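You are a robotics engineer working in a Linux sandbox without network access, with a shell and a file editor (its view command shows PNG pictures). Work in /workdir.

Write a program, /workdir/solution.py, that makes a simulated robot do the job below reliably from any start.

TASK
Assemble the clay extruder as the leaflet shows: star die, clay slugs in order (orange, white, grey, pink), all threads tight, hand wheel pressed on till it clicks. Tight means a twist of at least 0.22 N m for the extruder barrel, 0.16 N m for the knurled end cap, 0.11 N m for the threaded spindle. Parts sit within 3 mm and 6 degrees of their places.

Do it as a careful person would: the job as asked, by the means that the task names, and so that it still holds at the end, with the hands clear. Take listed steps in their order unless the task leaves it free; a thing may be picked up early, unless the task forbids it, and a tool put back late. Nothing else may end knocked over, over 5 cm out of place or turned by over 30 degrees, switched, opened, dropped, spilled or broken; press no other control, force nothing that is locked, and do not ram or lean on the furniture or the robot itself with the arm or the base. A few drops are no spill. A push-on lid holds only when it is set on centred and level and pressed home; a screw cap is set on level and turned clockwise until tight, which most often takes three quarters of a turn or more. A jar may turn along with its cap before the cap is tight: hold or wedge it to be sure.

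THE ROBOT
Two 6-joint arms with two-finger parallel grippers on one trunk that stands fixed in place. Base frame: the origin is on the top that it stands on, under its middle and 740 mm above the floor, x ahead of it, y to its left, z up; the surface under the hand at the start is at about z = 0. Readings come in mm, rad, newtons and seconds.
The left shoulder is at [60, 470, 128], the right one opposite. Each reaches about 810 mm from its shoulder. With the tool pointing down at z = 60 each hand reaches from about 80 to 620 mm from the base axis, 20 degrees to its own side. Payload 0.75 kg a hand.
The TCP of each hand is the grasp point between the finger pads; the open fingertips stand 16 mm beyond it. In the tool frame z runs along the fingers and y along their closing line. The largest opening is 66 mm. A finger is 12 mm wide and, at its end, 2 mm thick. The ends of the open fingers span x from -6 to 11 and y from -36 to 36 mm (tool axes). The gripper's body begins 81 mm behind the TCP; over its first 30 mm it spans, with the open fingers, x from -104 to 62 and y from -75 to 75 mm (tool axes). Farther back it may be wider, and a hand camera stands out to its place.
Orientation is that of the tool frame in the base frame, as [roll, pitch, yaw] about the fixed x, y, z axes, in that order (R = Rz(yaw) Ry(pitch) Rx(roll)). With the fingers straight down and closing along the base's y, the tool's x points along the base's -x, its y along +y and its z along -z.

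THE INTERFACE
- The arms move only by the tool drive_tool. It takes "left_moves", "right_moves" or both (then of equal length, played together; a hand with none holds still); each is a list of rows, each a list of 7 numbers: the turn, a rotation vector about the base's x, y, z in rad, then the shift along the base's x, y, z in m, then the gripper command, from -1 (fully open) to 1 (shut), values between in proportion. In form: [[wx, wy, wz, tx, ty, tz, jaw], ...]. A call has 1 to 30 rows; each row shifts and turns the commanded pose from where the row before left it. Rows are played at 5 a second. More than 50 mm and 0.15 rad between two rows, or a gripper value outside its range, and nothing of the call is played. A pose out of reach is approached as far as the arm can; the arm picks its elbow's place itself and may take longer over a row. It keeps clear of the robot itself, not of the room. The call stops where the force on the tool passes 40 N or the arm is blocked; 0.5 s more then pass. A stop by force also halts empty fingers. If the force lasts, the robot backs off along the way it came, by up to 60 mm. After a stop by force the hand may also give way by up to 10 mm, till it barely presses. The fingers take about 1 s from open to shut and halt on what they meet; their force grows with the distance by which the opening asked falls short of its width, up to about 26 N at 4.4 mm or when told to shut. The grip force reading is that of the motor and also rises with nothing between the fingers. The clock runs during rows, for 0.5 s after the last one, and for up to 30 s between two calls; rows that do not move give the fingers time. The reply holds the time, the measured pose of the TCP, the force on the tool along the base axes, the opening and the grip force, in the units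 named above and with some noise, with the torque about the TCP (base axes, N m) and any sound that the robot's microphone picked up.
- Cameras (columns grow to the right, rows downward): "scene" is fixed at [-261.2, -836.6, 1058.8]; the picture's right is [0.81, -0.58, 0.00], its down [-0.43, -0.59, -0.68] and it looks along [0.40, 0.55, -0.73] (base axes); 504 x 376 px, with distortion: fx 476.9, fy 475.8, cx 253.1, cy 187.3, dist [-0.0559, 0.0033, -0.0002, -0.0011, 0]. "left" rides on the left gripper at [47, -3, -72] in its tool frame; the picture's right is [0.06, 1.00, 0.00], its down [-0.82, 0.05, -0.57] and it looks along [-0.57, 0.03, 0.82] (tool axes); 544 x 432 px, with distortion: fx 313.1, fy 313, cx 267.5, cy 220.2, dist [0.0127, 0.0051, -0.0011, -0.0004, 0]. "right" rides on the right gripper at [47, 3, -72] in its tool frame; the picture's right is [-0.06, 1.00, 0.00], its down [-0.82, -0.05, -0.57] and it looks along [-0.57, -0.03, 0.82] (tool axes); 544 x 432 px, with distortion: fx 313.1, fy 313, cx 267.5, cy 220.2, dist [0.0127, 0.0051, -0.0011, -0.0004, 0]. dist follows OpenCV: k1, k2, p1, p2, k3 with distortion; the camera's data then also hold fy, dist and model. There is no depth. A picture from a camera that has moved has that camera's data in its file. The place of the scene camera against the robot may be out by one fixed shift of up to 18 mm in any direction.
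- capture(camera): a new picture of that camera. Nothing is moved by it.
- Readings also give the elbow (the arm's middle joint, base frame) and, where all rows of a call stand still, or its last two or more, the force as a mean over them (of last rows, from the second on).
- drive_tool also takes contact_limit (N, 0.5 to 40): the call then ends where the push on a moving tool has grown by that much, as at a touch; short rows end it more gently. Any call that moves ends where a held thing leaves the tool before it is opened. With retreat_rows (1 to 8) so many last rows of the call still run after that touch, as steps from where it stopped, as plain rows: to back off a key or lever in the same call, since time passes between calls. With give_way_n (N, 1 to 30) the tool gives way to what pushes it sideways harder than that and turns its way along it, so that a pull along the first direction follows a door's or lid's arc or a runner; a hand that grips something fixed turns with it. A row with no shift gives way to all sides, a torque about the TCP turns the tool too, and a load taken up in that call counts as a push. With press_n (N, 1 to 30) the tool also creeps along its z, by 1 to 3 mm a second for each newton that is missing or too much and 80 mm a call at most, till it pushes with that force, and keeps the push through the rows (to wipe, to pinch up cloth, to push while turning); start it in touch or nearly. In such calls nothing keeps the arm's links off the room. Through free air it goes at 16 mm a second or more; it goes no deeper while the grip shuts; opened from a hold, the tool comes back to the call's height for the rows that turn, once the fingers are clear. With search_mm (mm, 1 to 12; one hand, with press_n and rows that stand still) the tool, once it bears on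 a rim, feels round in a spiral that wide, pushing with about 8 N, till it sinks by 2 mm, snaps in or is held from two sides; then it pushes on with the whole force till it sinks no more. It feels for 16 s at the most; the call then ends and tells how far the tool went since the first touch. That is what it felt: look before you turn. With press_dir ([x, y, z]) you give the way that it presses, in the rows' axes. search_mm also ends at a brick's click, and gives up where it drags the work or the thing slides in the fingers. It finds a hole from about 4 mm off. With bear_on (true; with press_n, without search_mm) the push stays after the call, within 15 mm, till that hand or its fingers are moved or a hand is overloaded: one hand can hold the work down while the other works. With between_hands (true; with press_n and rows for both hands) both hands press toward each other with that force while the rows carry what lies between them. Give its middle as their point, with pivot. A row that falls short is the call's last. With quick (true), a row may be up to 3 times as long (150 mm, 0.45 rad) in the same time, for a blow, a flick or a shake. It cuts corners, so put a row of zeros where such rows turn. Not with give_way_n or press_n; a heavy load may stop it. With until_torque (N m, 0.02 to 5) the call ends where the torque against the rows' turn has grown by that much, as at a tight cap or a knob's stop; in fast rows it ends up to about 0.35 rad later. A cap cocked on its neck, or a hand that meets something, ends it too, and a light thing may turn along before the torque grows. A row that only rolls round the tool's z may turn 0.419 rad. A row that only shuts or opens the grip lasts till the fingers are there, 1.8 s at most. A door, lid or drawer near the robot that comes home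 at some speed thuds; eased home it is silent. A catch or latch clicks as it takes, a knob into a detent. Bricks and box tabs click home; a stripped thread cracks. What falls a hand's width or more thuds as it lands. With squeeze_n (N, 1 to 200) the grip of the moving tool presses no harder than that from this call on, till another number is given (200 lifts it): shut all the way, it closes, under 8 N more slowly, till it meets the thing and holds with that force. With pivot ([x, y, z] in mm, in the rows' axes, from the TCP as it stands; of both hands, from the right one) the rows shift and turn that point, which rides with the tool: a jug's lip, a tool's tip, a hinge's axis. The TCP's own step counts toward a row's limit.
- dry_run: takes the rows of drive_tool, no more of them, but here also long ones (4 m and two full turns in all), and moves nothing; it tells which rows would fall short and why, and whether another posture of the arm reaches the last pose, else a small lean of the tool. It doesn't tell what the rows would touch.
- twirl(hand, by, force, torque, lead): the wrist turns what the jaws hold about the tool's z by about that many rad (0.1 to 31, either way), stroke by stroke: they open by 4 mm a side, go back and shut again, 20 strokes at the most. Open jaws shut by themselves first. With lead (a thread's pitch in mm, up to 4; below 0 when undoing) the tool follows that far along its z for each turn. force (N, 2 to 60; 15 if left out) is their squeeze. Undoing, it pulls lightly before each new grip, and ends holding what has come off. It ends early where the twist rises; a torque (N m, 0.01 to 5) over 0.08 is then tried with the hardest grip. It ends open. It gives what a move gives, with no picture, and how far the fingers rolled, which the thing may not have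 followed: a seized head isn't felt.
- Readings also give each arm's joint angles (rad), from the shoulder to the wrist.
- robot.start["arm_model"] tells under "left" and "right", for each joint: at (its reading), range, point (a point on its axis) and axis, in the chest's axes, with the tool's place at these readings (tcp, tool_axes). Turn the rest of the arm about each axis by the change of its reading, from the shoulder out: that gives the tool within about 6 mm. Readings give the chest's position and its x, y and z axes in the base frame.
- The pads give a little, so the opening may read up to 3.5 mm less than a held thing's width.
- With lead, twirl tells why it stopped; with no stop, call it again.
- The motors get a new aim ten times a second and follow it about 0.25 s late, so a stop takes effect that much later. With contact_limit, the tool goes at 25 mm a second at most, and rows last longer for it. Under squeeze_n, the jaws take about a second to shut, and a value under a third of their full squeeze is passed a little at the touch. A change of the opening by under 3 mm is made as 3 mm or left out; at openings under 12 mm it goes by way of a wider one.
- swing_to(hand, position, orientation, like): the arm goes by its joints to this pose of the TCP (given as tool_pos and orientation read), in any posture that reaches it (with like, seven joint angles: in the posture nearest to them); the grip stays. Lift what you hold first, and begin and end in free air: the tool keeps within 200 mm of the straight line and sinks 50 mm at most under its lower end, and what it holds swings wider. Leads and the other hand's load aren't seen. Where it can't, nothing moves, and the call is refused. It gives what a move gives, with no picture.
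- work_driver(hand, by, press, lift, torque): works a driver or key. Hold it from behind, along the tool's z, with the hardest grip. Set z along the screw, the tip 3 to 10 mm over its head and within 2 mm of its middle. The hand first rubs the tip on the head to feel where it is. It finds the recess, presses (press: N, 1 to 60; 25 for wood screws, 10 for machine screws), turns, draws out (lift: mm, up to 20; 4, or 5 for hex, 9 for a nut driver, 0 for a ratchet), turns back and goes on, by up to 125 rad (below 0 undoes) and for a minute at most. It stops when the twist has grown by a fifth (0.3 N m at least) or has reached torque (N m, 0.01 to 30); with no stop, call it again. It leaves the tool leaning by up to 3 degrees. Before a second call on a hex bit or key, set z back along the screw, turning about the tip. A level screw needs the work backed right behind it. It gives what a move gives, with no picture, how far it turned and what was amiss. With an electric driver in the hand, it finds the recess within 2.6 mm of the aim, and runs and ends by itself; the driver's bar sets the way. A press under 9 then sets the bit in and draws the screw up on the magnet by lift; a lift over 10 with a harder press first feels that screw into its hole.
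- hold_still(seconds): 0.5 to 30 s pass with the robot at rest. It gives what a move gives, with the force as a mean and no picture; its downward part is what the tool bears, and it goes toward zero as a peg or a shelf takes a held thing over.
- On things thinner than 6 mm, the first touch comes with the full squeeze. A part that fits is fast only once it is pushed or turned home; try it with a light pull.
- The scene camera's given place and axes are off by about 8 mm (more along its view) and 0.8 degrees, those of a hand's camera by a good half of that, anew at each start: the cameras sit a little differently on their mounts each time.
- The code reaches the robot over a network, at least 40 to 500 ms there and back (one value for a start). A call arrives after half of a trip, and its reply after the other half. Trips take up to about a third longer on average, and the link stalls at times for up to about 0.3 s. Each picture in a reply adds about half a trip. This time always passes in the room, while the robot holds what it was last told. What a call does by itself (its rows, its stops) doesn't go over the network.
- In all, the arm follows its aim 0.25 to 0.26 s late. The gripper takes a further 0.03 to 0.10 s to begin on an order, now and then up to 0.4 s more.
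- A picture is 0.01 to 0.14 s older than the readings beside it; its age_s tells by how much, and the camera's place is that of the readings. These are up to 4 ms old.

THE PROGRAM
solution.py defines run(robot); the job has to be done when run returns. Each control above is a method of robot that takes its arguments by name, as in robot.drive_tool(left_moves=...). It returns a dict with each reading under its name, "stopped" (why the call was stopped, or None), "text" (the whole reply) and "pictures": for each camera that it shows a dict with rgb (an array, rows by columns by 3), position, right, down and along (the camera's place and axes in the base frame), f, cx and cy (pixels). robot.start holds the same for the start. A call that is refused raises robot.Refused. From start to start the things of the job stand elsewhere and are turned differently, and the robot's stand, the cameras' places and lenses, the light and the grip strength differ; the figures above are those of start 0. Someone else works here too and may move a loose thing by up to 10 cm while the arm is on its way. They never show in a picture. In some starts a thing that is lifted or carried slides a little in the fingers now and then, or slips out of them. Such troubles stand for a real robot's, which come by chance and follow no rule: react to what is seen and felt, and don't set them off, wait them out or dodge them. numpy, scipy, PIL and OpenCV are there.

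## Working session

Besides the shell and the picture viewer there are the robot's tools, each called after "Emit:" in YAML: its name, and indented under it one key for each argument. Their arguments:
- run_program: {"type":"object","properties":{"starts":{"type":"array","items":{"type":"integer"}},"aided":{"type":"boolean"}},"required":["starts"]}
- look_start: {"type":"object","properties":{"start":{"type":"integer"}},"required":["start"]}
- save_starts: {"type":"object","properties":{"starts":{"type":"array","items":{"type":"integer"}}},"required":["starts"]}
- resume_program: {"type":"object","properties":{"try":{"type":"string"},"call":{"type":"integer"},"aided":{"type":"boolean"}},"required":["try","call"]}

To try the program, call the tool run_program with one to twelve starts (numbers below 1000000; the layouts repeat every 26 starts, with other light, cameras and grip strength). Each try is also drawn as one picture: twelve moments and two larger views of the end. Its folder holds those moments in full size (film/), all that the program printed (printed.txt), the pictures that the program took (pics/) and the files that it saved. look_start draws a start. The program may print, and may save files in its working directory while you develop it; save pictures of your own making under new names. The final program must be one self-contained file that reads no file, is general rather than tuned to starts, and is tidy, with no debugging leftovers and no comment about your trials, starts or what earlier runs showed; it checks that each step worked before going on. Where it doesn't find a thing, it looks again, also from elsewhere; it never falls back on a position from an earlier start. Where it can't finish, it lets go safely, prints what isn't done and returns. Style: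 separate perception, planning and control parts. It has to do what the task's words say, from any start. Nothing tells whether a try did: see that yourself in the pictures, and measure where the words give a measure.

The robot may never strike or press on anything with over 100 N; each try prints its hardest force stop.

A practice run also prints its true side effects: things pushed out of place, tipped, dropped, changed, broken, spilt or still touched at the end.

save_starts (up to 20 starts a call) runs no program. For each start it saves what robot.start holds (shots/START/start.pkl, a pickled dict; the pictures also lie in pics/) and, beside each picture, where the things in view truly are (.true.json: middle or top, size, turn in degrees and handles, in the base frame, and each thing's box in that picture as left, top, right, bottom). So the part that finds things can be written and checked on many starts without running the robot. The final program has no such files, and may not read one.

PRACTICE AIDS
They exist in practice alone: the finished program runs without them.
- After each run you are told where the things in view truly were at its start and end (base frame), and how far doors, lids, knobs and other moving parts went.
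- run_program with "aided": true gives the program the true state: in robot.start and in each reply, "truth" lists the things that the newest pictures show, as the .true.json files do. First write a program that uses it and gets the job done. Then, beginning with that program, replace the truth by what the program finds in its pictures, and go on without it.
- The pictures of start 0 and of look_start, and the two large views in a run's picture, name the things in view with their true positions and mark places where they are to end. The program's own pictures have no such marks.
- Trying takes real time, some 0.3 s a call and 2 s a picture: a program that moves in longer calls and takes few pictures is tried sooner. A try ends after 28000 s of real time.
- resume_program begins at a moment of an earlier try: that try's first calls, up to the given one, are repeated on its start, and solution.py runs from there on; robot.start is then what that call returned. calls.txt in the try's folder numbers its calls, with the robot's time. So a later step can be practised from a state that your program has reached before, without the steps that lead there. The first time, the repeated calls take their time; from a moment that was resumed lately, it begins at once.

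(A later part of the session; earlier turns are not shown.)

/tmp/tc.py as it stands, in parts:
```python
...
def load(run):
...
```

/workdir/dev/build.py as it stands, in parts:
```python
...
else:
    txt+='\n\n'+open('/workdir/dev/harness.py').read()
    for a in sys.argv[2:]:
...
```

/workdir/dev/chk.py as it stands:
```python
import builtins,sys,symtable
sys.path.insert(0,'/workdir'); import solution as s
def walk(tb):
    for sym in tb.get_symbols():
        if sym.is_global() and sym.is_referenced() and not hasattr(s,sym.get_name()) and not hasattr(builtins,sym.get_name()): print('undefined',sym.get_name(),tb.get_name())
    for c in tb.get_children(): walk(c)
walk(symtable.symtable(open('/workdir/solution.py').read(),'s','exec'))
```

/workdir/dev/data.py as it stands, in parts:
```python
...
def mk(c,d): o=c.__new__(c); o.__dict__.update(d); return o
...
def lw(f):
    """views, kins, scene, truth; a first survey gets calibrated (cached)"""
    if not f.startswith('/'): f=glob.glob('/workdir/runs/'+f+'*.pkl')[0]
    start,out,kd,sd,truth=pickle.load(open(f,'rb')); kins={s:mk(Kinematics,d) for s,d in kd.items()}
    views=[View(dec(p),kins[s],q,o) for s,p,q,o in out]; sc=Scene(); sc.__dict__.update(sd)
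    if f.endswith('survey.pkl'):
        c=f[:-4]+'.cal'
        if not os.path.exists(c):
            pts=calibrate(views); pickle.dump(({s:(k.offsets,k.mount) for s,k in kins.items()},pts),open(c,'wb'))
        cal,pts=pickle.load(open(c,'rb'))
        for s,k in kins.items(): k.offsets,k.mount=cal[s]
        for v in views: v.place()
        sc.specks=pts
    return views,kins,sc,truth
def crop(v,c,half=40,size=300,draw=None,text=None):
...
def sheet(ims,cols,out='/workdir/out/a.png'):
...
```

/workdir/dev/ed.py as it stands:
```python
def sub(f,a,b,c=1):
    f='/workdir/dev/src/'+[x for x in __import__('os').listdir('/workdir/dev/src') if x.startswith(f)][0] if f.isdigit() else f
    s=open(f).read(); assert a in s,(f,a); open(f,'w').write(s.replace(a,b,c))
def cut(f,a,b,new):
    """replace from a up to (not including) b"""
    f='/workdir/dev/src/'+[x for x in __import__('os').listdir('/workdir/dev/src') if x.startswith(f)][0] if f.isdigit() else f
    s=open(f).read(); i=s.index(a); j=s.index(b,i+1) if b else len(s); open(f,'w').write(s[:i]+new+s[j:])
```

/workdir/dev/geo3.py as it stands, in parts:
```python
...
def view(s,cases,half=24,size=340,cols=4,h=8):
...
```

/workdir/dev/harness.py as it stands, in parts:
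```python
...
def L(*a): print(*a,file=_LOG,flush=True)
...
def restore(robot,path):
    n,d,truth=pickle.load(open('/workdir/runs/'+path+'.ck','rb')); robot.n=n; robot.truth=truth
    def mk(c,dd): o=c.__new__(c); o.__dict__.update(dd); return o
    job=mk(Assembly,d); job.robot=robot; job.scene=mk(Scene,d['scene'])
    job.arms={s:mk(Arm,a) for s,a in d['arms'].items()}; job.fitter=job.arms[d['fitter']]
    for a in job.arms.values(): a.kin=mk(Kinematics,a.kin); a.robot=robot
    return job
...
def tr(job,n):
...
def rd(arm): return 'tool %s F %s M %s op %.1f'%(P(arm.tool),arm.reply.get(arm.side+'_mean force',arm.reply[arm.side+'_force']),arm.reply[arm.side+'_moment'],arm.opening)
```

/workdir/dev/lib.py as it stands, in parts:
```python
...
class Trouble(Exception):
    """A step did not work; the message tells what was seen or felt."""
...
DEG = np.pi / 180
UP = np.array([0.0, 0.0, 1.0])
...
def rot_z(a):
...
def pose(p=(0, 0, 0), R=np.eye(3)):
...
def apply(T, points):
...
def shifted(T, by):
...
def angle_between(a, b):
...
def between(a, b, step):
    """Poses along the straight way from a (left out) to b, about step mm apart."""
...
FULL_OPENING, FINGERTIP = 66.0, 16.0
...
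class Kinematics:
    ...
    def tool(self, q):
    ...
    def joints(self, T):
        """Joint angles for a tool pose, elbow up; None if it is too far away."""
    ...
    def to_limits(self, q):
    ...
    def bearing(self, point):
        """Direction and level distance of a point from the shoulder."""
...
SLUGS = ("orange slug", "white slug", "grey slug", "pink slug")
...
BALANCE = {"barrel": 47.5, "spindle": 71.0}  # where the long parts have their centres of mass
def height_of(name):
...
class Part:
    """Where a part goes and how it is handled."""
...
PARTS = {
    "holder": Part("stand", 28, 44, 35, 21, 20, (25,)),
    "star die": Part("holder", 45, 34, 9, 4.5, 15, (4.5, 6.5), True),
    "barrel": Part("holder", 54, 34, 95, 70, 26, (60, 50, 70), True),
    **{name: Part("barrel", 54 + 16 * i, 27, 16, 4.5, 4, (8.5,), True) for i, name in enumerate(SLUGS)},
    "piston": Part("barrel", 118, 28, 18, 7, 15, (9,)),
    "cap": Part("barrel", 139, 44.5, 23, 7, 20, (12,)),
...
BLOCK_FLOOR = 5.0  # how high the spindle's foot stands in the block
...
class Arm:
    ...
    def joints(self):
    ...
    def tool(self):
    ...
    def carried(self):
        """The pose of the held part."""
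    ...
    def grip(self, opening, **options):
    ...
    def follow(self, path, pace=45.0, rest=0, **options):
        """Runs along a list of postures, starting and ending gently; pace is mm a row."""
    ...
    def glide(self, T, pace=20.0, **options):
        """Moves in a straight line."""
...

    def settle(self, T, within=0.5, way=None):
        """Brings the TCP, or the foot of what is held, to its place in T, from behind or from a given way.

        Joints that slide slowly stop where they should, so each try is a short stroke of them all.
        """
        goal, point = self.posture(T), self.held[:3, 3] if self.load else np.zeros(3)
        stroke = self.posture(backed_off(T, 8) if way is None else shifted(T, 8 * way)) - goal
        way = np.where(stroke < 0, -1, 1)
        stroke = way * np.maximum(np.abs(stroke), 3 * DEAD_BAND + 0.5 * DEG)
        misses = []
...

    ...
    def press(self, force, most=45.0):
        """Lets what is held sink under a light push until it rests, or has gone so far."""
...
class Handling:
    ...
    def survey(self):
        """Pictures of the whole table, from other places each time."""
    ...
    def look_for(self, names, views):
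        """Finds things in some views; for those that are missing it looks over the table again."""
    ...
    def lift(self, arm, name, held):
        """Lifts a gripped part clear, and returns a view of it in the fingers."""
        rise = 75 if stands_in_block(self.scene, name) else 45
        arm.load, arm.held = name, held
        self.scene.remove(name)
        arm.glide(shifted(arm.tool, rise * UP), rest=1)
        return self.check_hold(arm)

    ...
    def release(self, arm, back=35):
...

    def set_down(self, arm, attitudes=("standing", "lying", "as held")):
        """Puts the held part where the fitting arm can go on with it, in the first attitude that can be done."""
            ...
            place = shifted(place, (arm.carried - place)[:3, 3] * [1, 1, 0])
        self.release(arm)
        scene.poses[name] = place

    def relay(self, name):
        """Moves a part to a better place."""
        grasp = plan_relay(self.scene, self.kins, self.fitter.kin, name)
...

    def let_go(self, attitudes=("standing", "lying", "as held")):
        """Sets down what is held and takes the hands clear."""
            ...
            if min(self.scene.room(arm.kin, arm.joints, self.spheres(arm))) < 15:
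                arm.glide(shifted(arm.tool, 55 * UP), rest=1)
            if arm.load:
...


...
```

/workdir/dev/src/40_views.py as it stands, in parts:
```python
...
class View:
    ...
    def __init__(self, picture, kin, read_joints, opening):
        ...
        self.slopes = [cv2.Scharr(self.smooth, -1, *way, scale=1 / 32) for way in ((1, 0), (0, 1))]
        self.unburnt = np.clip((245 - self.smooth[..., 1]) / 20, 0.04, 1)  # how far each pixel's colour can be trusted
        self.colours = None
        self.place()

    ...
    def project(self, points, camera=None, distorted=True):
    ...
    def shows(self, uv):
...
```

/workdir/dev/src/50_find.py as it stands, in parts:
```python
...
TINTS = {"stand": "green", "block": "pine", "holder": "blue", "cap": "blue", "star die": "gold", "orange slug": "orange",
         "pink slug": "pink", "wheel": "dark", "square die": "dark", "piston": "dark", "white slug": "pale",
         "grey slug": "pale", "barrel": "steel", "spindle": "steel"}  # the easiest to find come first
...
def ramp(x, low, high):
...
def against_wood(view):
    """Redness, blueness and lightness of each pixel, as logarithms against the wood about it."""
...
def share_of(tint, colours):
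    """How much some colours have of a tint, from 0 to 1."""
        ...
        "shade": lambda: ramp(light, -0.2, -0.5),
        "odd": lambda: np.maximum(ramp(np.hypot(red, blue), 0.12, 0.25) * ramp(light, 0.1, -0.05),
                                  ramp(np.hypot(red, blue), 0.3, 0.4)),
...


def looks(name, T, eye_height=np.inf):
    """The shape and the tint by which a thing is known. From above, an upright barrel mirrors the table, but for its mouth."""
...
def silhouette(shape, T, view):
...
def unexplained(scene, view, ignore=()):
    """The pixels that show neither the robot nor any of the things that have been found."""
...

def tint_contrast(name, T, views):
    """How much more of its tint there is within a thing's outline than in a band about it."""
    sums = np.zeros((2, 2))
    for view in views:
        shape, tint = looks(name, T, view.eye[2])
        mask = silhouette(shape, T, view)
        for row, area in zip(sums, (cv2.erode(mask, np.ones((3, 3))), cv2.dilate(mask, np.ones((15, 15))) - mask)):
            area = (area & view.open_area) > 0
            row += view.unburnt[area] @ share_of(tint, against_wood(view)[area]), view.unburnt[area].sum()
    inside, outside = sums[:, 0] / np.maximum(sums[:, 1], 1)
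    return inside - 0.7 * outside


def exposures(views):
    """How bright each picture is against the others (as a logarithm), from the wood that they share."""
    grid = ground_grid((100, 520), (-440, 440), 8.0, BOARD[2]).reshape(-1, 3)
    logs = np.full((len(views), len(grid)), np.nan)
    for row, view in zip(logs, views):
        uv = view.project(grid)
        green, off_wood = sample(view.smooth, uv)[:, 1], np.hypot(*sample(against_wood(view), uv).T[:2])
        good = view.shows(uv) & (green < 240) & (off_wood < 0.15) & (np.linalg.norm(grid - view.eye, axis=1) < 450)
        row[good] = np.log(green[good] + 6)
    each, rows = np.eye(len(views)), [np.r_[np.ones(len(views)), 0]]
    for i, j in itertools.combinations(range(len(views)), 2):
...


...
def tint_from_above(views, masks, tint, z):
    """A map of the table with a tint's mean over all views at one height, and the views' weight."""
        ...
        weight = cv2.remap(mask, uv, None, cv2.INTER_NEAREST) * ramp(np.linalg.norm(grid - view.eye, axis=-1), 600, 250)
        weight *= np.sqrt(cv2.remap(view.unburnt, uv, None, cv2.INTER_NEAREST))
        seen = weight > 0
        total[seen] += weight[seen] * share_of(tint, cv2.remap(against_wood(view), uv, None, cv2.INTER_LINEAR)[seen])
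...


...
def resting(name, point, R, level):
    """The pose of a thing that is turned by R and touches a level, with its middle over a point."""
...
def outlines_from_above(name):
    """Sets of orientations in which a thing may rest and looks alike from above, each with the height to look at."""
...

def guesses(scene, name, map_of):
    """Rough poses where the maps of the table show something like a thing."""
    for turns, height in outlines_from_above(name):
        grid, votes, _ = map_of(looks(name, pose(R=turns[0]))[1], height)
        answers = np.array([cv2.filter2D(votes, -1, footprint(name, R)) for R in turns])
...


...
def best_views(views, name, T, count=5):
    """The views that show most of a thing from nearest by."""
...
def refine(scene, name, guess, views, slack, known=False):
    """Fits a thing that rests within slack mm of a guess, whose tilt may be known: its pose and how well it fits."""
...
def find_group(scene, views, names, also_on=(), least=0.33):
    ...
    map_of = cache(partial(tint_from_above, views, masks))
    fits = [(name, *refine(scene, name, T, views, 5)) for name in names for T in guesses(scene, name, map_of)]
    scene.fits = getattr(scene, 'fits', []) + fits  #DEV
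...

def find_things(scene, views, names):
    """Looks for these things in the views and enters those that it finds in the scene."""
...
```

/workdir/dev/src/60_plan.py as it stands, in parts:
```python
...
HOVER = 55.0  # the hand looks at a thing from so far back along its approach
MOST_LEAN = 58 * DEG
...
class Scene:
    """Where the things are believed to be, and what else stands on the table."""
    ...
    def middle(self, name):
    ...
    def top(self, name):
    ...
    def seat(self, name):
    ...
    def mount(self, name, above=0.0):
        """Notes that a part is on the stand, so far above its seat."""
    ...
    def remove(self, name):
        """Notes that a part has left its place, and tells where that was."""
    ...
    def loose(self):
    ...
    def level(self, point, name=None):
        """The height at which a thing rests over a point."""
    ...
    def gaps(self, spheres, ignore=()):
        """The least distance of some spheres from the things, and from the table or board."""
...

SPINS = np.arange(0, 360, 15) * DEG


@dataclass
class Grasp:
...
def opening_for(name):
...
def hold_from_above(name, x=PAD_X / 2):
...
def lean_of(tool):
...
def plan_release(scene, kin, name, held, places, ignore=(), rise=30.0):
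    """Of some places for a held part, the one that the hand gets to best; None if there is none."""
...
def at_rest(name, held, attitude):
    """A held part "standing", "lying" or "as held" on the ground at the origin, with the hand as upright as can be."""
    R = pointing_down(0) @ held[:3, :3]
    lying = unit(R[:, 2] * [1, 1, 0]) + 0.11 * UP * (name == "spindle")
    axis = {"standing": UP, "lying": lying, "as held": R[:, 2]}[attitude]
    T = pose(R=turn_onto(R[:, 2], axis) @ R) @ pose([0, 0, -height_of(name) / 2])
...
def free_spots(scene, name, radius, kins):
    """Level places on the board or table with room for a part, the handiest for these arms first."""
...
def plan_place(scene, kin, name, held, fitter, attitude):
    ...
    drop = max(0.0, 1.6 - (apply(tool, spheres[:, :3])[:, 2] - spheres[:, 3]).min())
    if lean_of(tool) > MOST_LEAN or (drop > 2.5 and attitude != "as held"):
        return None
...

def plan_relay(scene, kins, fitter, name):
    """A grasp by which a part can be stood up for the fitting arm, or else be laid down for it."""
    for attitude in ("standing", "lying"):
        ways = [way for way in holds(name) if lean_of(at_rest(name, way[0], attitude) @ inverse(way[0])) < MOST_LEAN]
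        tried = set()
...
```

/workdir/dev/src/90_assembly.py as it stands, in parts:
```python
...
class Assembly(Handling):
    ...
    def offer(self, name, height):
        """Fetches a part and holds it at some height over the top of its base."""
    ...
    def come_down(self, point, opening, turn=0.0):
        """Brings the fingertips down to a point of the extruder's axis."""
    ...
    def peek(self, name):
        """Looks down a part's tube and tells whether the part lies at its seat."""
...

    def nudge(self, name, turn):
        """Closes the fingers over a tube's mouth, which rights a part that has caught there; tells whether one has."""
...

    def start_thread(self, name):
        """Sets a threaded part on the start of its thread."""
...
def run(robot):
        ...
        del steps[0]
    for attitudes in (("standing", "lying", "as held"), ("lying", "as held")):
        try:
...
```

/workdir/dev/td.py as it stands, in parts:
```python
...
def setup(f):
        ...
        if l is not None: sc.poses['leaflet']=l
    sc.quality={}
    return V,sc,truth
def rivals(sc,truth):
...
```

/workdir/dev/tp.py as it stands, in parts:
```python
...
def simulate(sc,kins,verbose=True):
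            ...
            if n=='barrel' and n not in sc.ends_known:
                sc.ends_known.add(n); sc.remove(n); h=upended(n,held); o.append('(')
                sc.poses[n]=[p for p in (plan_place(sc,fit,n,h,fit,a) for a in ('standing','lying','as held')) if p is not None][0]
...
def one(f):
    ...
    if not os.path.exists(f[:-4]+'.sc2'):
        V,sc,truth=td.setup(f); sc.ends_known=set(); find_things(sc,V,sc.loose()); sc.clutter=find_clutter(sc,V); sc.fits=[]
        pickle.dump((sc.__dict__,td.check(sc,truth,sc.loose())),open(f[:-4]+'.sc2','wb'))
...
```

```bash
cd /workdir/dev && python3 - <<'EOF'
from ed import *
sub('/workdir/dev/tp.py',"sc.ends_known.add(n);","sc.ends_known[n]=-UP;")
sub('/workdir/dev/tp.py',"sc.ends_known=set()","sc.ends_known={}")
sub('/workdir/dev/data.py',"sc=Scene(); sc.__dict__.update(sd)","sc=Scene(); sc.__dict__.update(sd); sc.ends_known=dict(sc.ends_known) if isinstance(sc.ends_known,dict) else {}")
sub('/workdir/dev/harness.py',"    job.arms={s:mk(Arm","    if isinstance(job.scene.ends_known,set): job.scene.ends_known={}\n    job.arms={s:mk(Arm")
# attitudes
sub('60','''    """A held part "standing", "lying" or "as held" on the ground at the origin, with the hand as upright as can be."""''','''    """A held part in one of the ATTITUDES on the ground at the origin, with the hand as upright as can be."""''')
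sub('60','''    axis = {"standing": UP, "lying": lying, "as held": R[:, 2]}[attitude]''','''    axis = {"standing": UP, "leaning": UP + 0.45 * lying, "lying": lying, "as held": R[:, 2]}[attitude]''')
sub('60','''SPINS = np.arange(0, 360, 15) * DEG
''','''SPINS = np.arange(0, 360, 15) * DEG
# The ways to set a part down, the best first. A squat part that is let go leaning falls onto its foot.
ATTITUDES = ("standing", "leaning", "lying", "as held")
''')
cut('60','''    if lean_of(tool) > MOST_LEAN or (drop > 2.5''','''def plan_relay''','''    if lean_of(tool) > MOST_LEAN or (drop > 2.5 and attitude != "as held") or (attitude == "leaning" and name in BALANCE):
        return None
    if attitude == "standing" and name == "spindle":
        foot, in_view = apply(scene.poses["block"], BLOCK_FLOOR * UP), held[0, 3] < 15
        return plan_release(scene, kin, name, held, [pose(foot, rot_z(s)) @ rest for s in SPINS if in_view], rise=70.0)
    stands = attitude in ("standing", "leaning")
    radius = part.width / 2 if stands else max(part.width, part.height) / 2
    for point in free_spots(scene, name, radius, (kin, fitter))[:25]:
        places = [pose(point + drop * UP, rot_z(spin)) @ rest for spin in SPINS]
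        if attitude == "lying":  # a part that lies with its foot away from the shoulder is the easiest to stand up
            places = [T for T in places if angle_between(T[:3, 2], (fitter.shoulder - point) * [1, 1, 0]) < 50 * DEG]
        place = plan_release(scene, kin, name, held, places)
        stood = [pose(point, rot_z(spin)) for spin in SPINS]
        if place is not None and (not stands or
                                  plan_release(scene, fitter, name, hold_from_above(name), stood, rise=HOVER) is not None):
            return place
    return None


''')
sub('60','''    for attitude in ("standing", "lying"):
        ways''','''    for attitude in ATTITUDES[:3]:
        ways''')
sub('80','''def set_down(self, arm, attitudes=("standing", "lying", "as held")):''','''def set_down(self, arm, attitudes=ATTITUDES):''')
sub('80','''def let_go(self, attitudes=("standing", "lying", "as held")):''','''def let_go(self, attitudes=ATTITUDES):''')
sub('90','''(("standing", "lying", "as held"), ("lying", "as held"))''','''(ATTITUDES, ATTITUDES[2:])''')
sub('80','''        self.release(arm)
        scene.poses[name] = place
''','''        self.release(arm)
        if attitude == "leaning":
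            place = resting(name, apply(place, height_of(name) / 3 * UP), np.eye(3), scene.level(place[:3, 3]))
        scene.poses[name] = place
''')
# rise
sub('70','''    def settle(self''','''    def rise(self, height):
        """Moves straight up, or where the joints forbid that, swings up about the shoulder."""
        steps = [self.kin.joints(T) for T in between(self.tool, shifted(self.tool, height * UP), 15.0)]
        if any(q is None or self.kin.to_limits(q) < 0 for q in steps):
            steps = [self.joints - [0, height / self.kin.bearing(self.tool[:3, 3])[1], 0, 0, 0, 0]]
        self.follow(steps, 20.0, rest=1)

    def settle(self''')
sub('80',"arm.glide(shifted(arm.tool, rise * UP), rest=1)","arm.rise(height)")
sub('80',"rise = 75 if stands","height = 75 if stands")
sub('80',"arm.glide(shifted(arm.tool, 55 * UP), rest=1)","arm.rise(55)")
# piston
sub('30','''"piston": Part("barrel", 118, 28, 18, 7, 15, (9,)),''','''"piston": Part("barrel", 118, 28, 18, 10.5, 15, (9,)),''')
cut('90',"    def nudge(self","    def start_thread",'''    def pull_out(self, name):
        """Closes the fingers over a tube's mouth and lifts out a part that has caught there; tells whether one has."""
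        arm = self.fitter
        self.come_down(self.scene.top(PARTS[name].base) + 2.5 * UP, opening_for(name), (90, 0, 45)[self.surveys % 3] * DEG)
        arm.grip(0, squeeze_n=PARTS[name].squeeze)
        L('NUDGE', name, arm.opening, tr(self, name))  #DEV
        if arm.opening > PARTS[name].width - 8:
            self.scene.poses[name] = arm.tool @ hold_from_above(name, 0.0)
            self.lift(arm, name, hold_from_above(name, 0.0))
            return True
        caught = arm.opening > 5
        arm.grip(opening_for(name))
        arm.rise(25)
        return caught

    def put_in_mouth(self, name):
        """Holds a part in the mouth of its tube. The die and the piston are eased past the chamfer, on which they would tip."""
        arm = self.fitter
        self.offer(name, -2.5 if name in SLUGS else 1)
        if name == "piston":
            arm.glide(shifted(arm.tool, (FINGERTIP + 2.5 - arm.held[2, 3]) * UP), pace=2.0, rest=1)
            L('  piston in by', (self.scene.top("barrel") - arm.carried[:3, 3]), rd(arm))  #DEV
        if name == "star die":
            arm.press(2)
            L('  die in by', (self.scene.top("holder") - arm.carried[:3, 3])[2], rd(arm))  #DEV
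            if arm.carried[2, 3] > self.scene.top("holder")[2] - 1.5:
                raise Trouble("the star die does not go into the holder")

    def drop_in(self, name):
        """Lets the die, a slug or the piston slide down into its tube; one that was lost may be in there already."""
        scene, offered, tube = self.scene, name in self.scene.poses, PARTS[name].base
        if offered:
            self.put_in_mouth(name)
            self.release(self.fitter, 25)
            scene.remove(name)
        if self.peek(name):
            return scene.mount(name)
        if self.pull_out(name):
            raise Trouble(f"the {name} has caught in the mouth of the {tube}")
        if self.peek(name):
            return scene.mount(name)
        if offered:
            self.look_for([name], self.survey())
        if name in scene.poses or not offered:
            raise Trouble(f"the {name} is not in the {tube}")
        print(f"The {name} went into the {tube}, but is not seen to lie flat at its seat.")
        scene.mount(name)

''')
EOF
python3 build.py dev; python3 chk.py; cat tp.py; (time python3 td.py 036_*/w001 037_*/w001 040_*/w001 045_*/w001) 2>&1 | cut -c1-250 > /tmp/new.txt; cat /tmp/new.txt
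```

```text
undefined x top
undefined z top
undefined y top
undefined i top
undefined name top
undefined self top
undefined name top
# offline plan test on saved scenes
import sys,glob; sys.path.insert(0,'/workdir/dev')
from data import *
def simulate(sc,kins,verbose=True):
    fit=kins['right']; K=list(kins.values()); o=[]
    def relay(n):
        g=plan_relay(sc,K,fit,n); del sc.poses[n]
        for att in ('standing','lying','as held'):
            p=plan_place(sc,g.kin,n,g.held,fit,att)
            if p is not None: break
        sc.poses[n]=p; o.append('%s:%s%d%s'%(n.split()[0],'RL'[g.kin.mirror<0],np.degrees(angle_between(g.held[:3,2],-UP))+.5,att[0]))
    try:
        for i in range(16):
            st=sc.poses['stand'][:3,3]
            if can_build(sc,fit,st): break
            goal,way=plan_slide(sc,fit); sc.reserved=np.c_[np.linspace(st,goal,8)[:,:2],np.full(8,95)]
            if way: relay(way[0])
            else:
                k,t,w=plan_push(sc,K,goal); sc.move('stand',shifted(sc.poses['stand'],w)); o.append('PUSH %s %d R%d'%('RL'[k.mirror<0],np.linalg.norm(w),fit.bearing(goal)[1]))
        sc.reserved=np.array([[*sc.poses['stand'][:2,3],95]]); o.append('|')
        for n in PARTS:
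            if n not in sc.poses: sc.mount(n); continue
            for i in range(5):
                g=ready_grasp(sc,fit,n)
                if g: break
                relay(n)
            else: o.append('LOOP '+n)
            del sc.poses[n]; base=PARTS[n].base; held=hold_from_above(n)
            p=plan_release(sc,fit,n,held,[pose(sc.top(base),rot_z(s)) for s in SPINS],[base])
            if p is None: o.append('NOPLACE '+n)
            else: plan_side_look(sc,fit,p@inverse(held),np.vstack([hand_spheres(PARTS[n].width),load_spheres(n,held)]))
            if n in ('star die','piston',*SLUGS): plan_peek(sc,fit,sc.top(base),hand_spheres(opening_for(n)))
            sc.mount(n)
            if n=='barrel' and n not in sc.ends_known:
                sc.ends_known[n]=-UP; sc.remove(n); h=upended(n,held); o.append('(')
                sc.poses[n]=[p for p in (plan_place(sc,fit,n,h,fit,a) for a in ('standing','lying','as held')) if p is not None][0]
                for i in range(5):
                    if ready_grasp(sc,fit,n): break
                    relay(n)
                o.append(')'); sc.mount(n)
    except Trouble as t: o.append('TROUBLE %s'%t)
    return ' '.join(o)
def one(f):
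    import td
    if not os.path.exists(f[:-4]+'.sc2'):
        V,sc,truth=td.setup(f); sc.ends_known={}; find_things(sc,V,sc.loose()); sc.clutter=find_clutter(sc,V); sc.fits=[]
        pickle.dump((sc.__dict__,td.check(sc,truth,sc.loose())),open(f[:-4]+'.sc2','wb'))
    d,chk=pickle.load(open(f[:-4]+'.sc2','rb')); sc=Scene(); sc.__dict__.update(d)
    start=pickle.load(open(f,'rb'))[0]; kins={k:Kinematics(k,start) for k in SIDES}
    t0=time.time(); out=simulate(sc,kins)
    return '%s %s %s'%(f[14:-16],chk,out)
if __name__=='__main__':
    from multiprocessing import Pool
    fs={}
    for f in sorted(glob.glob('/workdir/runs/*/w001_survey.pkl')): fs[int(f.split('start')[1].split('/')[0])%26]=f
    with Pool(2) as p:
        for r in p.imap(one,[fs[k] for k in ([int(a) for a in sys.argv[1:]] or sorted(fs))]): print(r,flush=True)
036_0/w001 12s !!orange slug q0.48 [-1. -0. -5.] t0/27 [0.17] c91
036_9/w001 12s  [0.24] c37
037_1/w001 11s  [0.14] c37
037_10/w001 12s  [0.28] c58
037_11/w001 11s  [0.26] c46
037_13/w001 11s  [0.35] c56
037_15/w001 13s  [0.24] c43
037_19/w001 11s  [0.31] c33
037_22/w001 10s  [0.28] c48
037_24/w001 12s  [0.3] c28
037_4/w001 13s  [0.21] c89
037_6/w001 12s  [0.11] c22
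037_8/w001 13s !!orange slug q0.61 [ 1. -0. -1.] t28/38 [0.29] c55
040_13/w001 11s  [0.35] c57
040_15/w001 14s  [0.24] c34
040_16/w001 13s  [0.29] c31
040_18/w001 13s  [0.3] c49
040_20/w001 13s  [0.17] c34
040_21/w001 13s  [0.32] c37
040_3/w001 14s  [0.22] c19
040_8/w001 14s !!orange slug q0.60 [ 1. -0. -1.] t28/38 [0.27] c59
045_26/w001 13s  [0.12] c94
045_27/w001 13s  [0.28] c39
045_28/w001 13s  [0.33] c28
045_30/w001 11s  [0.38] c83
045_31/w001 11s  [0.32] c54
045_32/w001 12s  [0.32] c28
045_33/w001 12s  [0.32] c28
045_34/w001 12s !!orange slug q0.60 [ 1.  1. -2.] t22/38 [0.05] c53
045_35/w001 13s orange slug MISSING [0.15] c47
045_36/w001 14s  [0.25] c40
045_37/w001 12s  [0.14] c42
045_38/w001 11s  [0.14] c34

real	3m52.599s
user	7m23.998s
sys	0m2.424s
```

```bash
cd /workdir/dev && cat a4.py; python3 a4.py 045_start35/w001 "orange slug"; cat > b3.py <<'EOF'
from td import *
f=glob.glob('/workdir/runs/'+sys.argv[1]+'*.pkl')[0]; n=sys.argv[2]
V,k,sc,truth=lw(f); sc.__dict__.update(pickle.load(open(f[:-4]+'.sc','rb')))
sh=np.median([sc.middle(k)-truth[k]['centre'] for k in sc.poses if k in truth and k in TINTS],0)*[1,1,0]
c=np.array(truth[n]['centre'])+sh; print(truth[n],c)
vs=sorted([v for v in V if v.shows(v.project(c[None]))[0]],key=lambda v:np.linalg.norm(v.eye-c))[:6]
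ims=[crop(v,c,40,220) for v in vs]
for v in vs:
    rgb=v.rgb; s=share_of(TINTS[n],against_wood(v)); v.rgb=np.dstack([s*255,s*255*v.unburnt,255*(1-v.unburnt)]).astype(np.uint8); ims.append(crop(v,c,40,220))
sheet(ims,len(vs))
EOF
python3 b3.py 045_start35/w001 "orange slug"
```

```text
from data import *
views,kins,sc,truth=lw(sys.argv[1]); n=sys.argv[2]
sh=np.median([sc.middle(k)-truth[k]['centre'] for k in sc.poses if k in truth and k in TINTS],0)
c=np.array(truth[n]['centre'])+sh*[1,1,0]; print(c,truth[n]['tilt'])
sc.fits=[]; find_things(sc,views,sc.loose())
for name,T,q in sc.fits:
    if name==n: print(apply(T,[0,0,height_of(n)/2]),T[:3,2],'%.2f'%q, '%.2f'%tint_contrast(n,T,best_views(views,n,T)))
{'name': 'orange clay slug', 'centre': [118.0, -206.0, 8.0], 'size': [27.0, 27.0, 16.0], 'yaw': -11.0, 'tilt': 0, 'foot_top_z': [0.0, 16.0], 'call': 34} [ 117.93 -209.18    8.  ]
numpy/_core/fromnumeric.py:3860: RuntimeWarning: Mean of empty slice.
  return _methods._mean(a, axis=axis, dtype=dtype,
numpy/_core/_methods.py:144: RuntimeWarning: invalid value encountered in scalar divide
  ret = ret.dtype.type(ret / rcount)
Traceback (most recent call last):
  File "/workdir/dev/a4.py", line 4, in <module>
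    c=np.array(truth[n]['centre'])+sh*[1,1,0]; print(c,truth[n]['tilt'])
                                   ~~^~~~~~~~
TypeError: can't multiply sequence by non-int of type 'numpy.float64'
```

View /workdir/out/a.png

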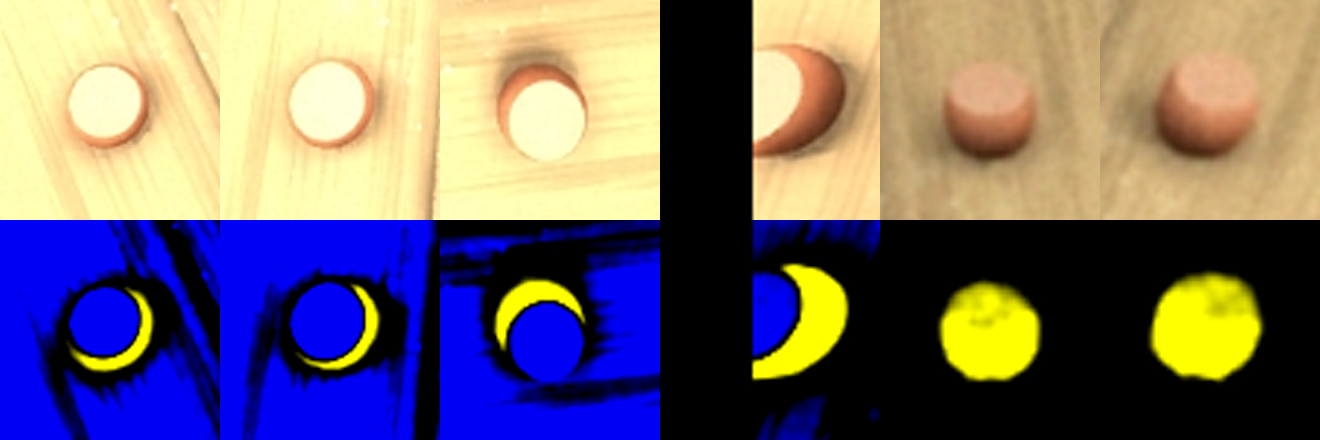

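```bash
cd /workdir/dev && cat > a4.py <<'EOF'
from td import *
f=glob.glob('/workdir/runs/'+sys.argv[1]+'*.pkl')[0]; n=sys.argv[2]
views,sc,truth=setup(f); names=sc.loose()
for k in names:
    if k!='stand' or not sc.assembled: sc.poses.pop(k,None)
sc.fits=[]; find_things(sc,views,names)
sh=np.median([sc.middle(k)-truth[k]['centre'] for k in sc.poses if k in truth and k in TINTS],0)
c=np.array(truth[n]['centre'])+sh*[1,1,0]; print(c,truth[n]['tilt'])
for name,T,q in sc.fits:
    if name==n: print(apply(T,[0,0,height_of(n)/2]),T[:3,2],'%.2f'%q, '%.2f'%tint_contrast(n,T,best_views(views,n,T)))
sc.poses.pop(n,None)
masks=[unexplained(sc,v) for v in views]
print([np.round(T[:3,3]) for T in guesses(sc,n,cache(partial(tint_from_above,views,masks)))])
T,q=refine(sc,n,resting(n,c,np.eye(3),sc.level(c,n)),views,5); print('from truth',apply(T,[0,0,height_of(n)/2]),T[:3,2],q)
EOF
python3 a4.py 045_start35/w001 "orange slug"
```

```text
[ 117.93 -209.18    8.  ] 0
[588.21 489.68   8.02] [0. 0. 1.] 0.14 0.37
[ 125.81 -181.48   14.56] [ 1.   -0.06  0.  ] 0.02 0.23
[ 611.76 -413.81   14.55] [-0.27  0.96  0.  ] 0.20 0.44
[641.75 451.86  14.52] [0.39 0.92 0.  ] 0.08 0.22
[ 605.89 -442.41    7.97] [0. 0. 1.] 0.12 0.22
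[ 575.51 -423.12   14.85] [1.   0.04 0.  ] 0.09 0.25
[588.21 489.68   8.02] [0. 0. 1.] 0.14 0.37
[ 125.81 -181.48   14.56] [ 1.   -0.06  0.  ] 0.02 0.23
[ 611.76 -413.81   14.55] [-0.27  0.96  0.  ] 0.20 0.44
[641.75 451.86  14.52] [0.39 0.92 0.  ] 0.08 0.22
[ 605.89 -442.41    7.97] [0. 0. 1.] 0.12 0.22
[ 575.51 -423.12   14.85] [1.   0.04 0.  ] 0.09 0.25
[array([585., 488.,   0.]), array([ 122., -188.,    0.]), array([ 610., -415.,    0.]), array([642., 455.,   0.]), array([ 610., -445.,    0.]), array([ 570., -425.,    0.])]
from truth [ 118.26 -207.25    8.17] [0. 0. 1.] 0.6745676093275496
```

```bash
cd /workdir/dev && python3 - <<'EOF'
from ed import *
sub('50','''        weight *= np.sqrt(cv2.remap(view.unburnt, uv, None, cv2.INTER_NEAREST))
''','')
EOF
python3 build.py dev; python3 td.py 045_start35/w001 045_start36/w00 045_start36/w028 045_start36/w029 045_start36/w030| cut -c1-250; GAIN=1.3 python3 td.py 045_*/w001 | cut -c1-250
```

```text
045_35/w001 13s  [0.15] c84
045_36/w001 13s star die MISSING [0.25] c40
045_36/w002 13s !!barrel q0.42 [-11.  -2.  -0.] t90/90 RIVALS white slug 0.75 pink slug, grey slug 0.75 pink slug, [0.24] c0
045_36/w003 13s star die MISSING RIVALS white slug 0.75 pink slug, grey slug 0.75 pink slug, [0.37] c42
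045_36/w028_recover 12s  RIVALS stand 0.57 board, holder 0.64 [290. 160.  27.], white slug 0.75 pink slug, grey slug 0.75 pink slug, barrel 0.61 [464.  20.  26.], star die 0.59 [242. 239.  13.], [0.28] c2
045_36/w029 13s barrel q0.39  RIVALS stand 0.57 board, holder 0.64 [290. 160.  27.], white slug 0.75 pink slug, grey slug 0.75 pink slug, barrel 0.61 [464.  20.  26.], star die 0.59 [242. 239.  13.], [0.38] c26
045_36/w030 10s  RIVALS stand 0.57 board, holder 0.64 [290. 160.  27.], white slug 0.75 pink slug, grey slug 0.75 pink slug, barrel 0.61 [464.  20.  26.], star die 0.59 [242. 239.  13.], [0.29] c12
045_26/w001 13s grey slug q0.40  [0.07] c92
045_27/w001 15s orange slug MISSING; !!white slug q0.76 [ 0. -0.  6.] t90/0 [0.07] c41
045_28/w001 14s orange slug MISSING [0.23] c29
045_30/w001 13s  [0.34] c92
045_31/w001 11s  [0.4] c56
045_32/w001 14s white slug MISSING; grey slug MISSING [0] c28
045_33/w001 12s  [0.24] c35
045_34/w001 13s !!orange slug q0.43 [ 1.  1. -2.] t20/38; !!white slug q0.56 [ 77. 141.  -0.] t0/0; !!grey slug q0.54 [ -77. -139.    1.] t0/0 [0.] c104
045_35/w001 14s block MISSING; orange slug MISSING; spindle MISSING [0.05] c130
045_36/w001 14s star die MISSING; square die MISSING; !!grey slug q0.58 [ 0.  0. -1.] t21/32 RIVALS pink slug 0.35 square die, [0.21] c37
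045_37/w001 14s !!white slug q0.79 [-120.  176.   -4.] t31/0; !!grey slug q0.38 [ 121. -174.    4.] t0/36 [0.02] c48
045_38/w001 14s  [0.04] c38
```

```bash
cd /workdir/dev && (for a in "045_start27/w001 orange" "045_start28/w001 orange" "045_start35/w001 orange" "045_start32/w001 white"; do set -- $a; echo == $a; GAIN=1.3 python3 a4.py $1 "$2 slug" | awk '!s[$0]++' | cut -c1-200; done) > /tmp/o1.txt & (cd /workdir/dev; echo == die; python3 a4.py 045_start36/w001 "star die" | awk '!s[$0]++'| cut -c1-200; python3 b3.py 045_start36/w001 "star die") > /tmp/o2.txt; wait; cat /tmp/o1.txt /tmp/o2.txt
```

```text
== 045_start27/w001 orange
[107.9   27.06   8.  ] 0
[627.42 497.72   8.05] [0. 0. 1.] 0.15 0.34
[ 618.03 -423.99    7.99] [0. 0. 1.] 0.01 0.05
[112.78  22.15  14.69] [-0.86  0.52  0.  ] 0.13 0.27
[109.35  33.98  15.04] [-0.23  0.97  0.  ] 0.12 0.23
[array([622., 492.,   0.]), array([ 618., -425.,    0.]), array([112.,  10.,   0.]), array([115.,  42.,   0.])]
from truth [108.61  27.07   7.94] [0. 0. 1.] 0.6315909902100052
== 045_start28/w001 orange
[131.1    8.42   8.  ] 0
[621.92 490.56  14.34] [0.52 0.85 0.  ] 0.03 0.15
[ 632.31 -418.26    8.01] [0. 0. 1.] 0.01 0.03
[132.2    8.59   8.01] [0. 0. 1.] 0.29 0.38
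[128.21   2.45   8.2 ] [0. 0. 1.] 0.23 0.32
[array([628., 498.,   0.]), array([ 632., -418.,    0.]), array([132.,  20.,   0.]), array([132., -10.,   0.])]
from truth [129.8    5.9    7.25] [0. 0. 1.] 0.5094787517025673
== 045_start35/w001 orange
[ 118.33 -209.6     8.  ] 0
[588.21 489.72   8.02] [0. 0. 1.] 0.15 0.37
[641.08 451.88  14.62] [0.38 0.92 0.  ] 0.09 0.22
[ 575.41 -426.35   14.82] [ 1. -0.  0.] 0.10 0.26
[ 599.84 -418.49   14.43] [-0.79  0.61  0.  ] 0.11 0.23
[ 605.72 -442.44    7.97] [0. 0. 1.] 0.11 0.19
[array([585., 488.,   0.]), array([642., 455.,   0.]), array([ 570., -428.,    0.]), array([ 610., -415.,    0.]), array([ 610., -445.,    0.])]
from truth [ 118.26 -207.17    8.13] [0. 0. 1.] 0.6611641405054034
== 045_start32/w001 white
[ 246.69 -220.4    17.  ] 0
[ 248.23 -221.33   17.92] [0. 0. 1.] 0.79 0.47
[506.96  70.42  23.57] [ 0.99 -0.15  0.  ] 0.28 0.45
[501.72  26.72  23.85] [-0.96  0.29  0.  ] 0.21 0.34
[151.08 -31.6    7.74] [0. 0. 1.] 0.29 0.22
[ 411.91 -365.06   23.3 ] [-0.84  0.55  0.  ] 0.29 0.39
[101.67 -93.29   7.98] [0. 0. 1.] 0.12 0.55
[array([ 248., -220.,    9.]), array([150., -32.,   0.]), array([105., -90.,   0.]), array([105., -50.,   0.])]
from truth [ 248.23 -221.33   17.92] [0. 0. 1.] 0.7862871612416548
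== die
[243.54 240.29  14.  ] 0
[ 31.94 345.43   4.54] [0. 0. 1.] 0.05 0.15
[175.41 402.45  14.04] [-0.69 -0.    0.72] 0.05 0.14
[183.65 449.74  14.11] [-0.68 -0.01  0.73] 0.02 0.04
[309.68  51.    23.39] [0. 0. 1.] 0.01 0.03
[array([ 30., 335.,   0.]), array([182., 402.,   0.]), array([192., 450.,   0.])]
from truth [242.39 238.75  13.18] [0. 0. 1.] 0.6581188945419453
{'name': 'star die', 'centre': [244.0, 239.0, 14.0], 'size': [34.0, 34.0, 9.0], 'yaw': -124.0, 'tilt': 0, 'foot_top_z': [9.0, 18.0], 'call': 34} [243.75 240.47  14.  ]
```

View /workdir/out/a.png

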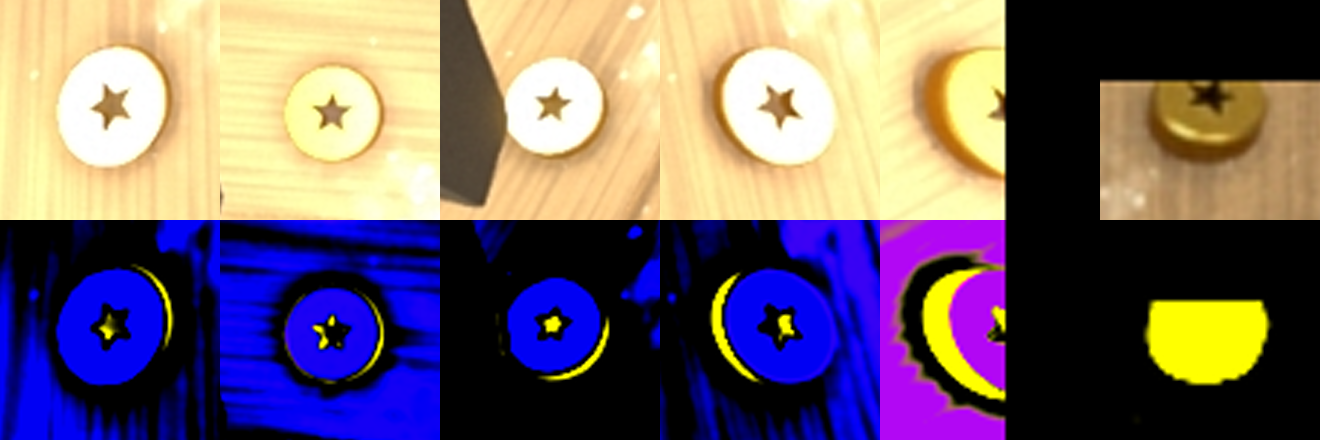

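```bash
cd /workdir/dev && python3 - <<'EOF'
from ed import *
cut('50',"def tint_contrast(name, T, views):","def exposures",'''def tint_contrast(name, T, views):
    """How much more of its tint there is within a thing's outline than in a band about it.

    Glare makes any top pale, so burnt-out pixels count only for the pale slugs, whose flanks must have no colour.
    """
    shape, own = looks(name, T, min((view.eye[2] for view in views), default=np.inf))
    areas = [np.zeros((0, 4))], [np.zeros((0, 4))]
    for view in views:
        mask = silhouette(shape, T, view)
        for pixels, area in zip(areas, (cv2.erode(mask, np.ones((3, 3))), cv2.dilate(mask, np.ones((15, 15))) - mask)):
            area = (area & view.open_area) > 0
            pixels.append(np.c_[against_wood(view)[area], view.smooth[area, 1]])

    def contrast(tint):
        means = []
        for pixels in map(np.vstack, areas):
            weights = np.maximum(ramp(pixels[:, 3], 245, 225), 1.0 if tint == "pale" else 0.04)
            means.append(weights @ share_of(tint, pixels[:, :3]) / max(weights.sum(), 1))
        return means[0] - 0.7 * means[1]
    return contrast(own) - (own == "pale") * max(0.0, contrast("pink"), contrast("orange"))


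''')
sub('40',"        self.unburnt = np.clip((245 - self.smooth[..., 1]) / 20, 0.04, 1)  # how far each pixel's colour can be trusted\n","")
sub('50','''        "odd": lambda''','''        "any": lambda: ramp(np.hypot(red, blue), 0.08, 0.2),
        "odd": lambda''')
sub('50','''def guesses(scene, name, map_of):
    """Rough poses where the maps of the table show something like a thing."""''','''def guesses(scene, name, map_of, tint=None):
    """Rough poses where the maps of the table show a thing's outline, in its own tint or another."""''')
sub('50',"map_of(looks(name, pose(R=turns[0]))[1], height)","map_of(tint or looks(name, pose(R=turns[0]))[1], height)")
cut('50',"    fits = [(name, *refine(scene, name, T, views, 5))","def find_things",'''    for tint in None, "any":
        fits = [(name, *refine(scene, name, T, views, 5))
                for name in names if name not in scene.poses for T in guesses(scene, name, map_of, tint)]
        scene.fits = getattr(scene, 'fits', []) + fits  #DEV
        for name, T, quality in sorted(fits, key=lambda fit: -fit[2]):
            middle = apply(T, [0, 0, height_of(name) / 2])
            ruled_out = any(n == name and np.linalg.norm(middle - place) < 15 for n, place in scene.ruled_out)
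            if quality > least and name not in scene.poses and not ruled_out and scene.gaps(np.r_[middle, 0][None])[0] > 3:
                scene.poses[name] = T
                scene.quality[name] = quality  #DEV
        least = max(least, 0.42)


''')
sub('/workdir/dev/td.py',"    sc.quality={}\n","    sc.quality={}; sc.fits=[]\n")
sub('/workdir/dev/b3.py',"s*255*v.unburnt,255*(1-v.unburnt)","s*255,255*(v.smooth[...,1]>235)")
EOF
python3 build.py dev; python3 td.py 045_start35/w001 045_start36/w00 | cut -c1-250; GAIN=1.3 python3 td.py 045_*/w001 | cut -c1-250
```

```text
045_35/w001 15s  [0.15] c84
045_36/w001 16s  RIVALS white slug 0.45 star die, grey slug 0.45 star die, [0.25] c40
045_36/w002 14s !!barrel q0.42 [-11.  -2.  -0.] t90/90 [0.24] c0
045_36/w003 14s  [0.37] c42
045_26/w001 14s  [0.07] c92
045_27/w001 20s orange slug MISSING; !!white slug q0.76 [ 0. -0.  6.] t90/0 [0.07] c41
045_28/w001 19s orange slug MISSING [0.23] c29
045_30/w001 14s  [0.34] c92
045_31/w001 13s  [0.4] c56
045_32/w001 14s  [0.01] c28
045_33/w001 14s  [0.24] c35
045_34/w001 15s !!orange slug q0.43 [ 1.  1. -2.] t20/38; !!white slug q0.68 [ 77. 141.  -0.] t0/0; !!grey slug q0.67 [ -77. -139.    1.] t0/0 [0.] c104
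045_35/w001 22s block MISSING; orange slug MISSING; spindle MISSING [0.05] c130
045_36/w001 17s star die MISSING; square die MISSING; !!grey slug q0.58 [ 0.  0. -1.] t21/32 RIVALS pink slug 0.35 square die, [0.21] c37
045_37/w001 14s !!white slug q0.79 [-120.  176.   -4.] t31/0; !!grey slug q0.57 [ 121. -174.    4.] t0/36 [0.02] c48
045_38/w001 15s  [0.04] c38
```

```bash
cd /workdir/dev && cat > b4.py <<'EOF'
from td import *
ims=[]
for a in sys.argv[1:]:
    r,n=a.split(':'); f=glob.glob('/workdir/runs/'+r+'*.pkl')[0]
    V,sc,truth=setup(f); sc.__dict__.update(pickle.load(open(f[:-4]+'.sc','rb')))
    sh=np.median([sc.middle(k)-truth[k]['centre'] for k in sc.poses if k in truth and k in TINTS],0)*[1,1,0]
    c=np.array(truth[n]['centre'])+sh
    vs=sorted([v for v in V if v.shows(v.project(c[None]))[0]],key=lambda v:np.linalg.norm(v.eye-c))[:4]
    ims+=[crop(v,c,60,200) for v in vs]
    masks=[unexplained(sc,v) for v in V]
    for t in (TINTS[n],'any'):
        g,votes,w=tint_from_above(V,masks,t,outlines_from_above(n)[0][1]); i,j=np.unravel_index(np.linalg.norm(g[...,:2]-c[:2],axis=-1).argmin(),votes.shape)
        m=np.pad(votes,24)[i:i+48,j:j+48]; ims.append(cv2.resize(np.dstack([m*255]*3).astype(np.uint8),(200,200),interpolation=0))
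        print(a,t,[np.round(T[:2,3]-c[:2]) for T in guesses(sc,n,cache(partial(tint_from_above,V,masks)),t)])
sheet(ims,6)
EOF
GAIN=1.3 python3 b4.py "045_start27/w001:orange slug" "045_start28/w001:orange slug" "045_start35/w001:orange slug" "045_start36/w001:star die"
```

```text
045_start27/w001:orange slug orange [array([515., 465.]), array([ 510., -452.]), array([  5., -17.]), array([ 7., 15.])]
045_start27/w001:orange slug any [array([ 522., -452.]), array([  25., -370.]), array([120., 393.]), array([517., 463.]), array([ 260., -447.]), array([ 535., -377.])]
045_start28/w001:orange slug orange [array([496., 489.]), array([ 501., -426.]), array([ 1., 12.]), array([  1., -18.])]
045_start28/w001:orange slug any [array([ 511., -426.]), array([  16., -351.]), array([ 96., 417.]), array([499., 482.]), array([ 249., -423.]), array([-29., -98.])]
045_start35/w001:orange slug orange [array([467., 697.]), array([524., 665.]), array([ 452., -218.]), array([ 492., -205.]), array([ 492., -235.])]
045_start35/w001:orange slug any [array([ 469., -218.]), array([ 274., -153.]), array([ 492., -148.]), array([ 77., 625.]), array([-63., 145.]), array([-56., 532.])]
045_start36/w001:star die gold [array([-189.,  102.]), array([-56., 190.]), array([ 44., -38.])]
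045_start36/w001:star die any [array([-106., -583.]), array([ 399., -663.]), array([ 134., -660.]), array([-214., -383.]), array([391., 152.]), array([  86., -150.])]
```

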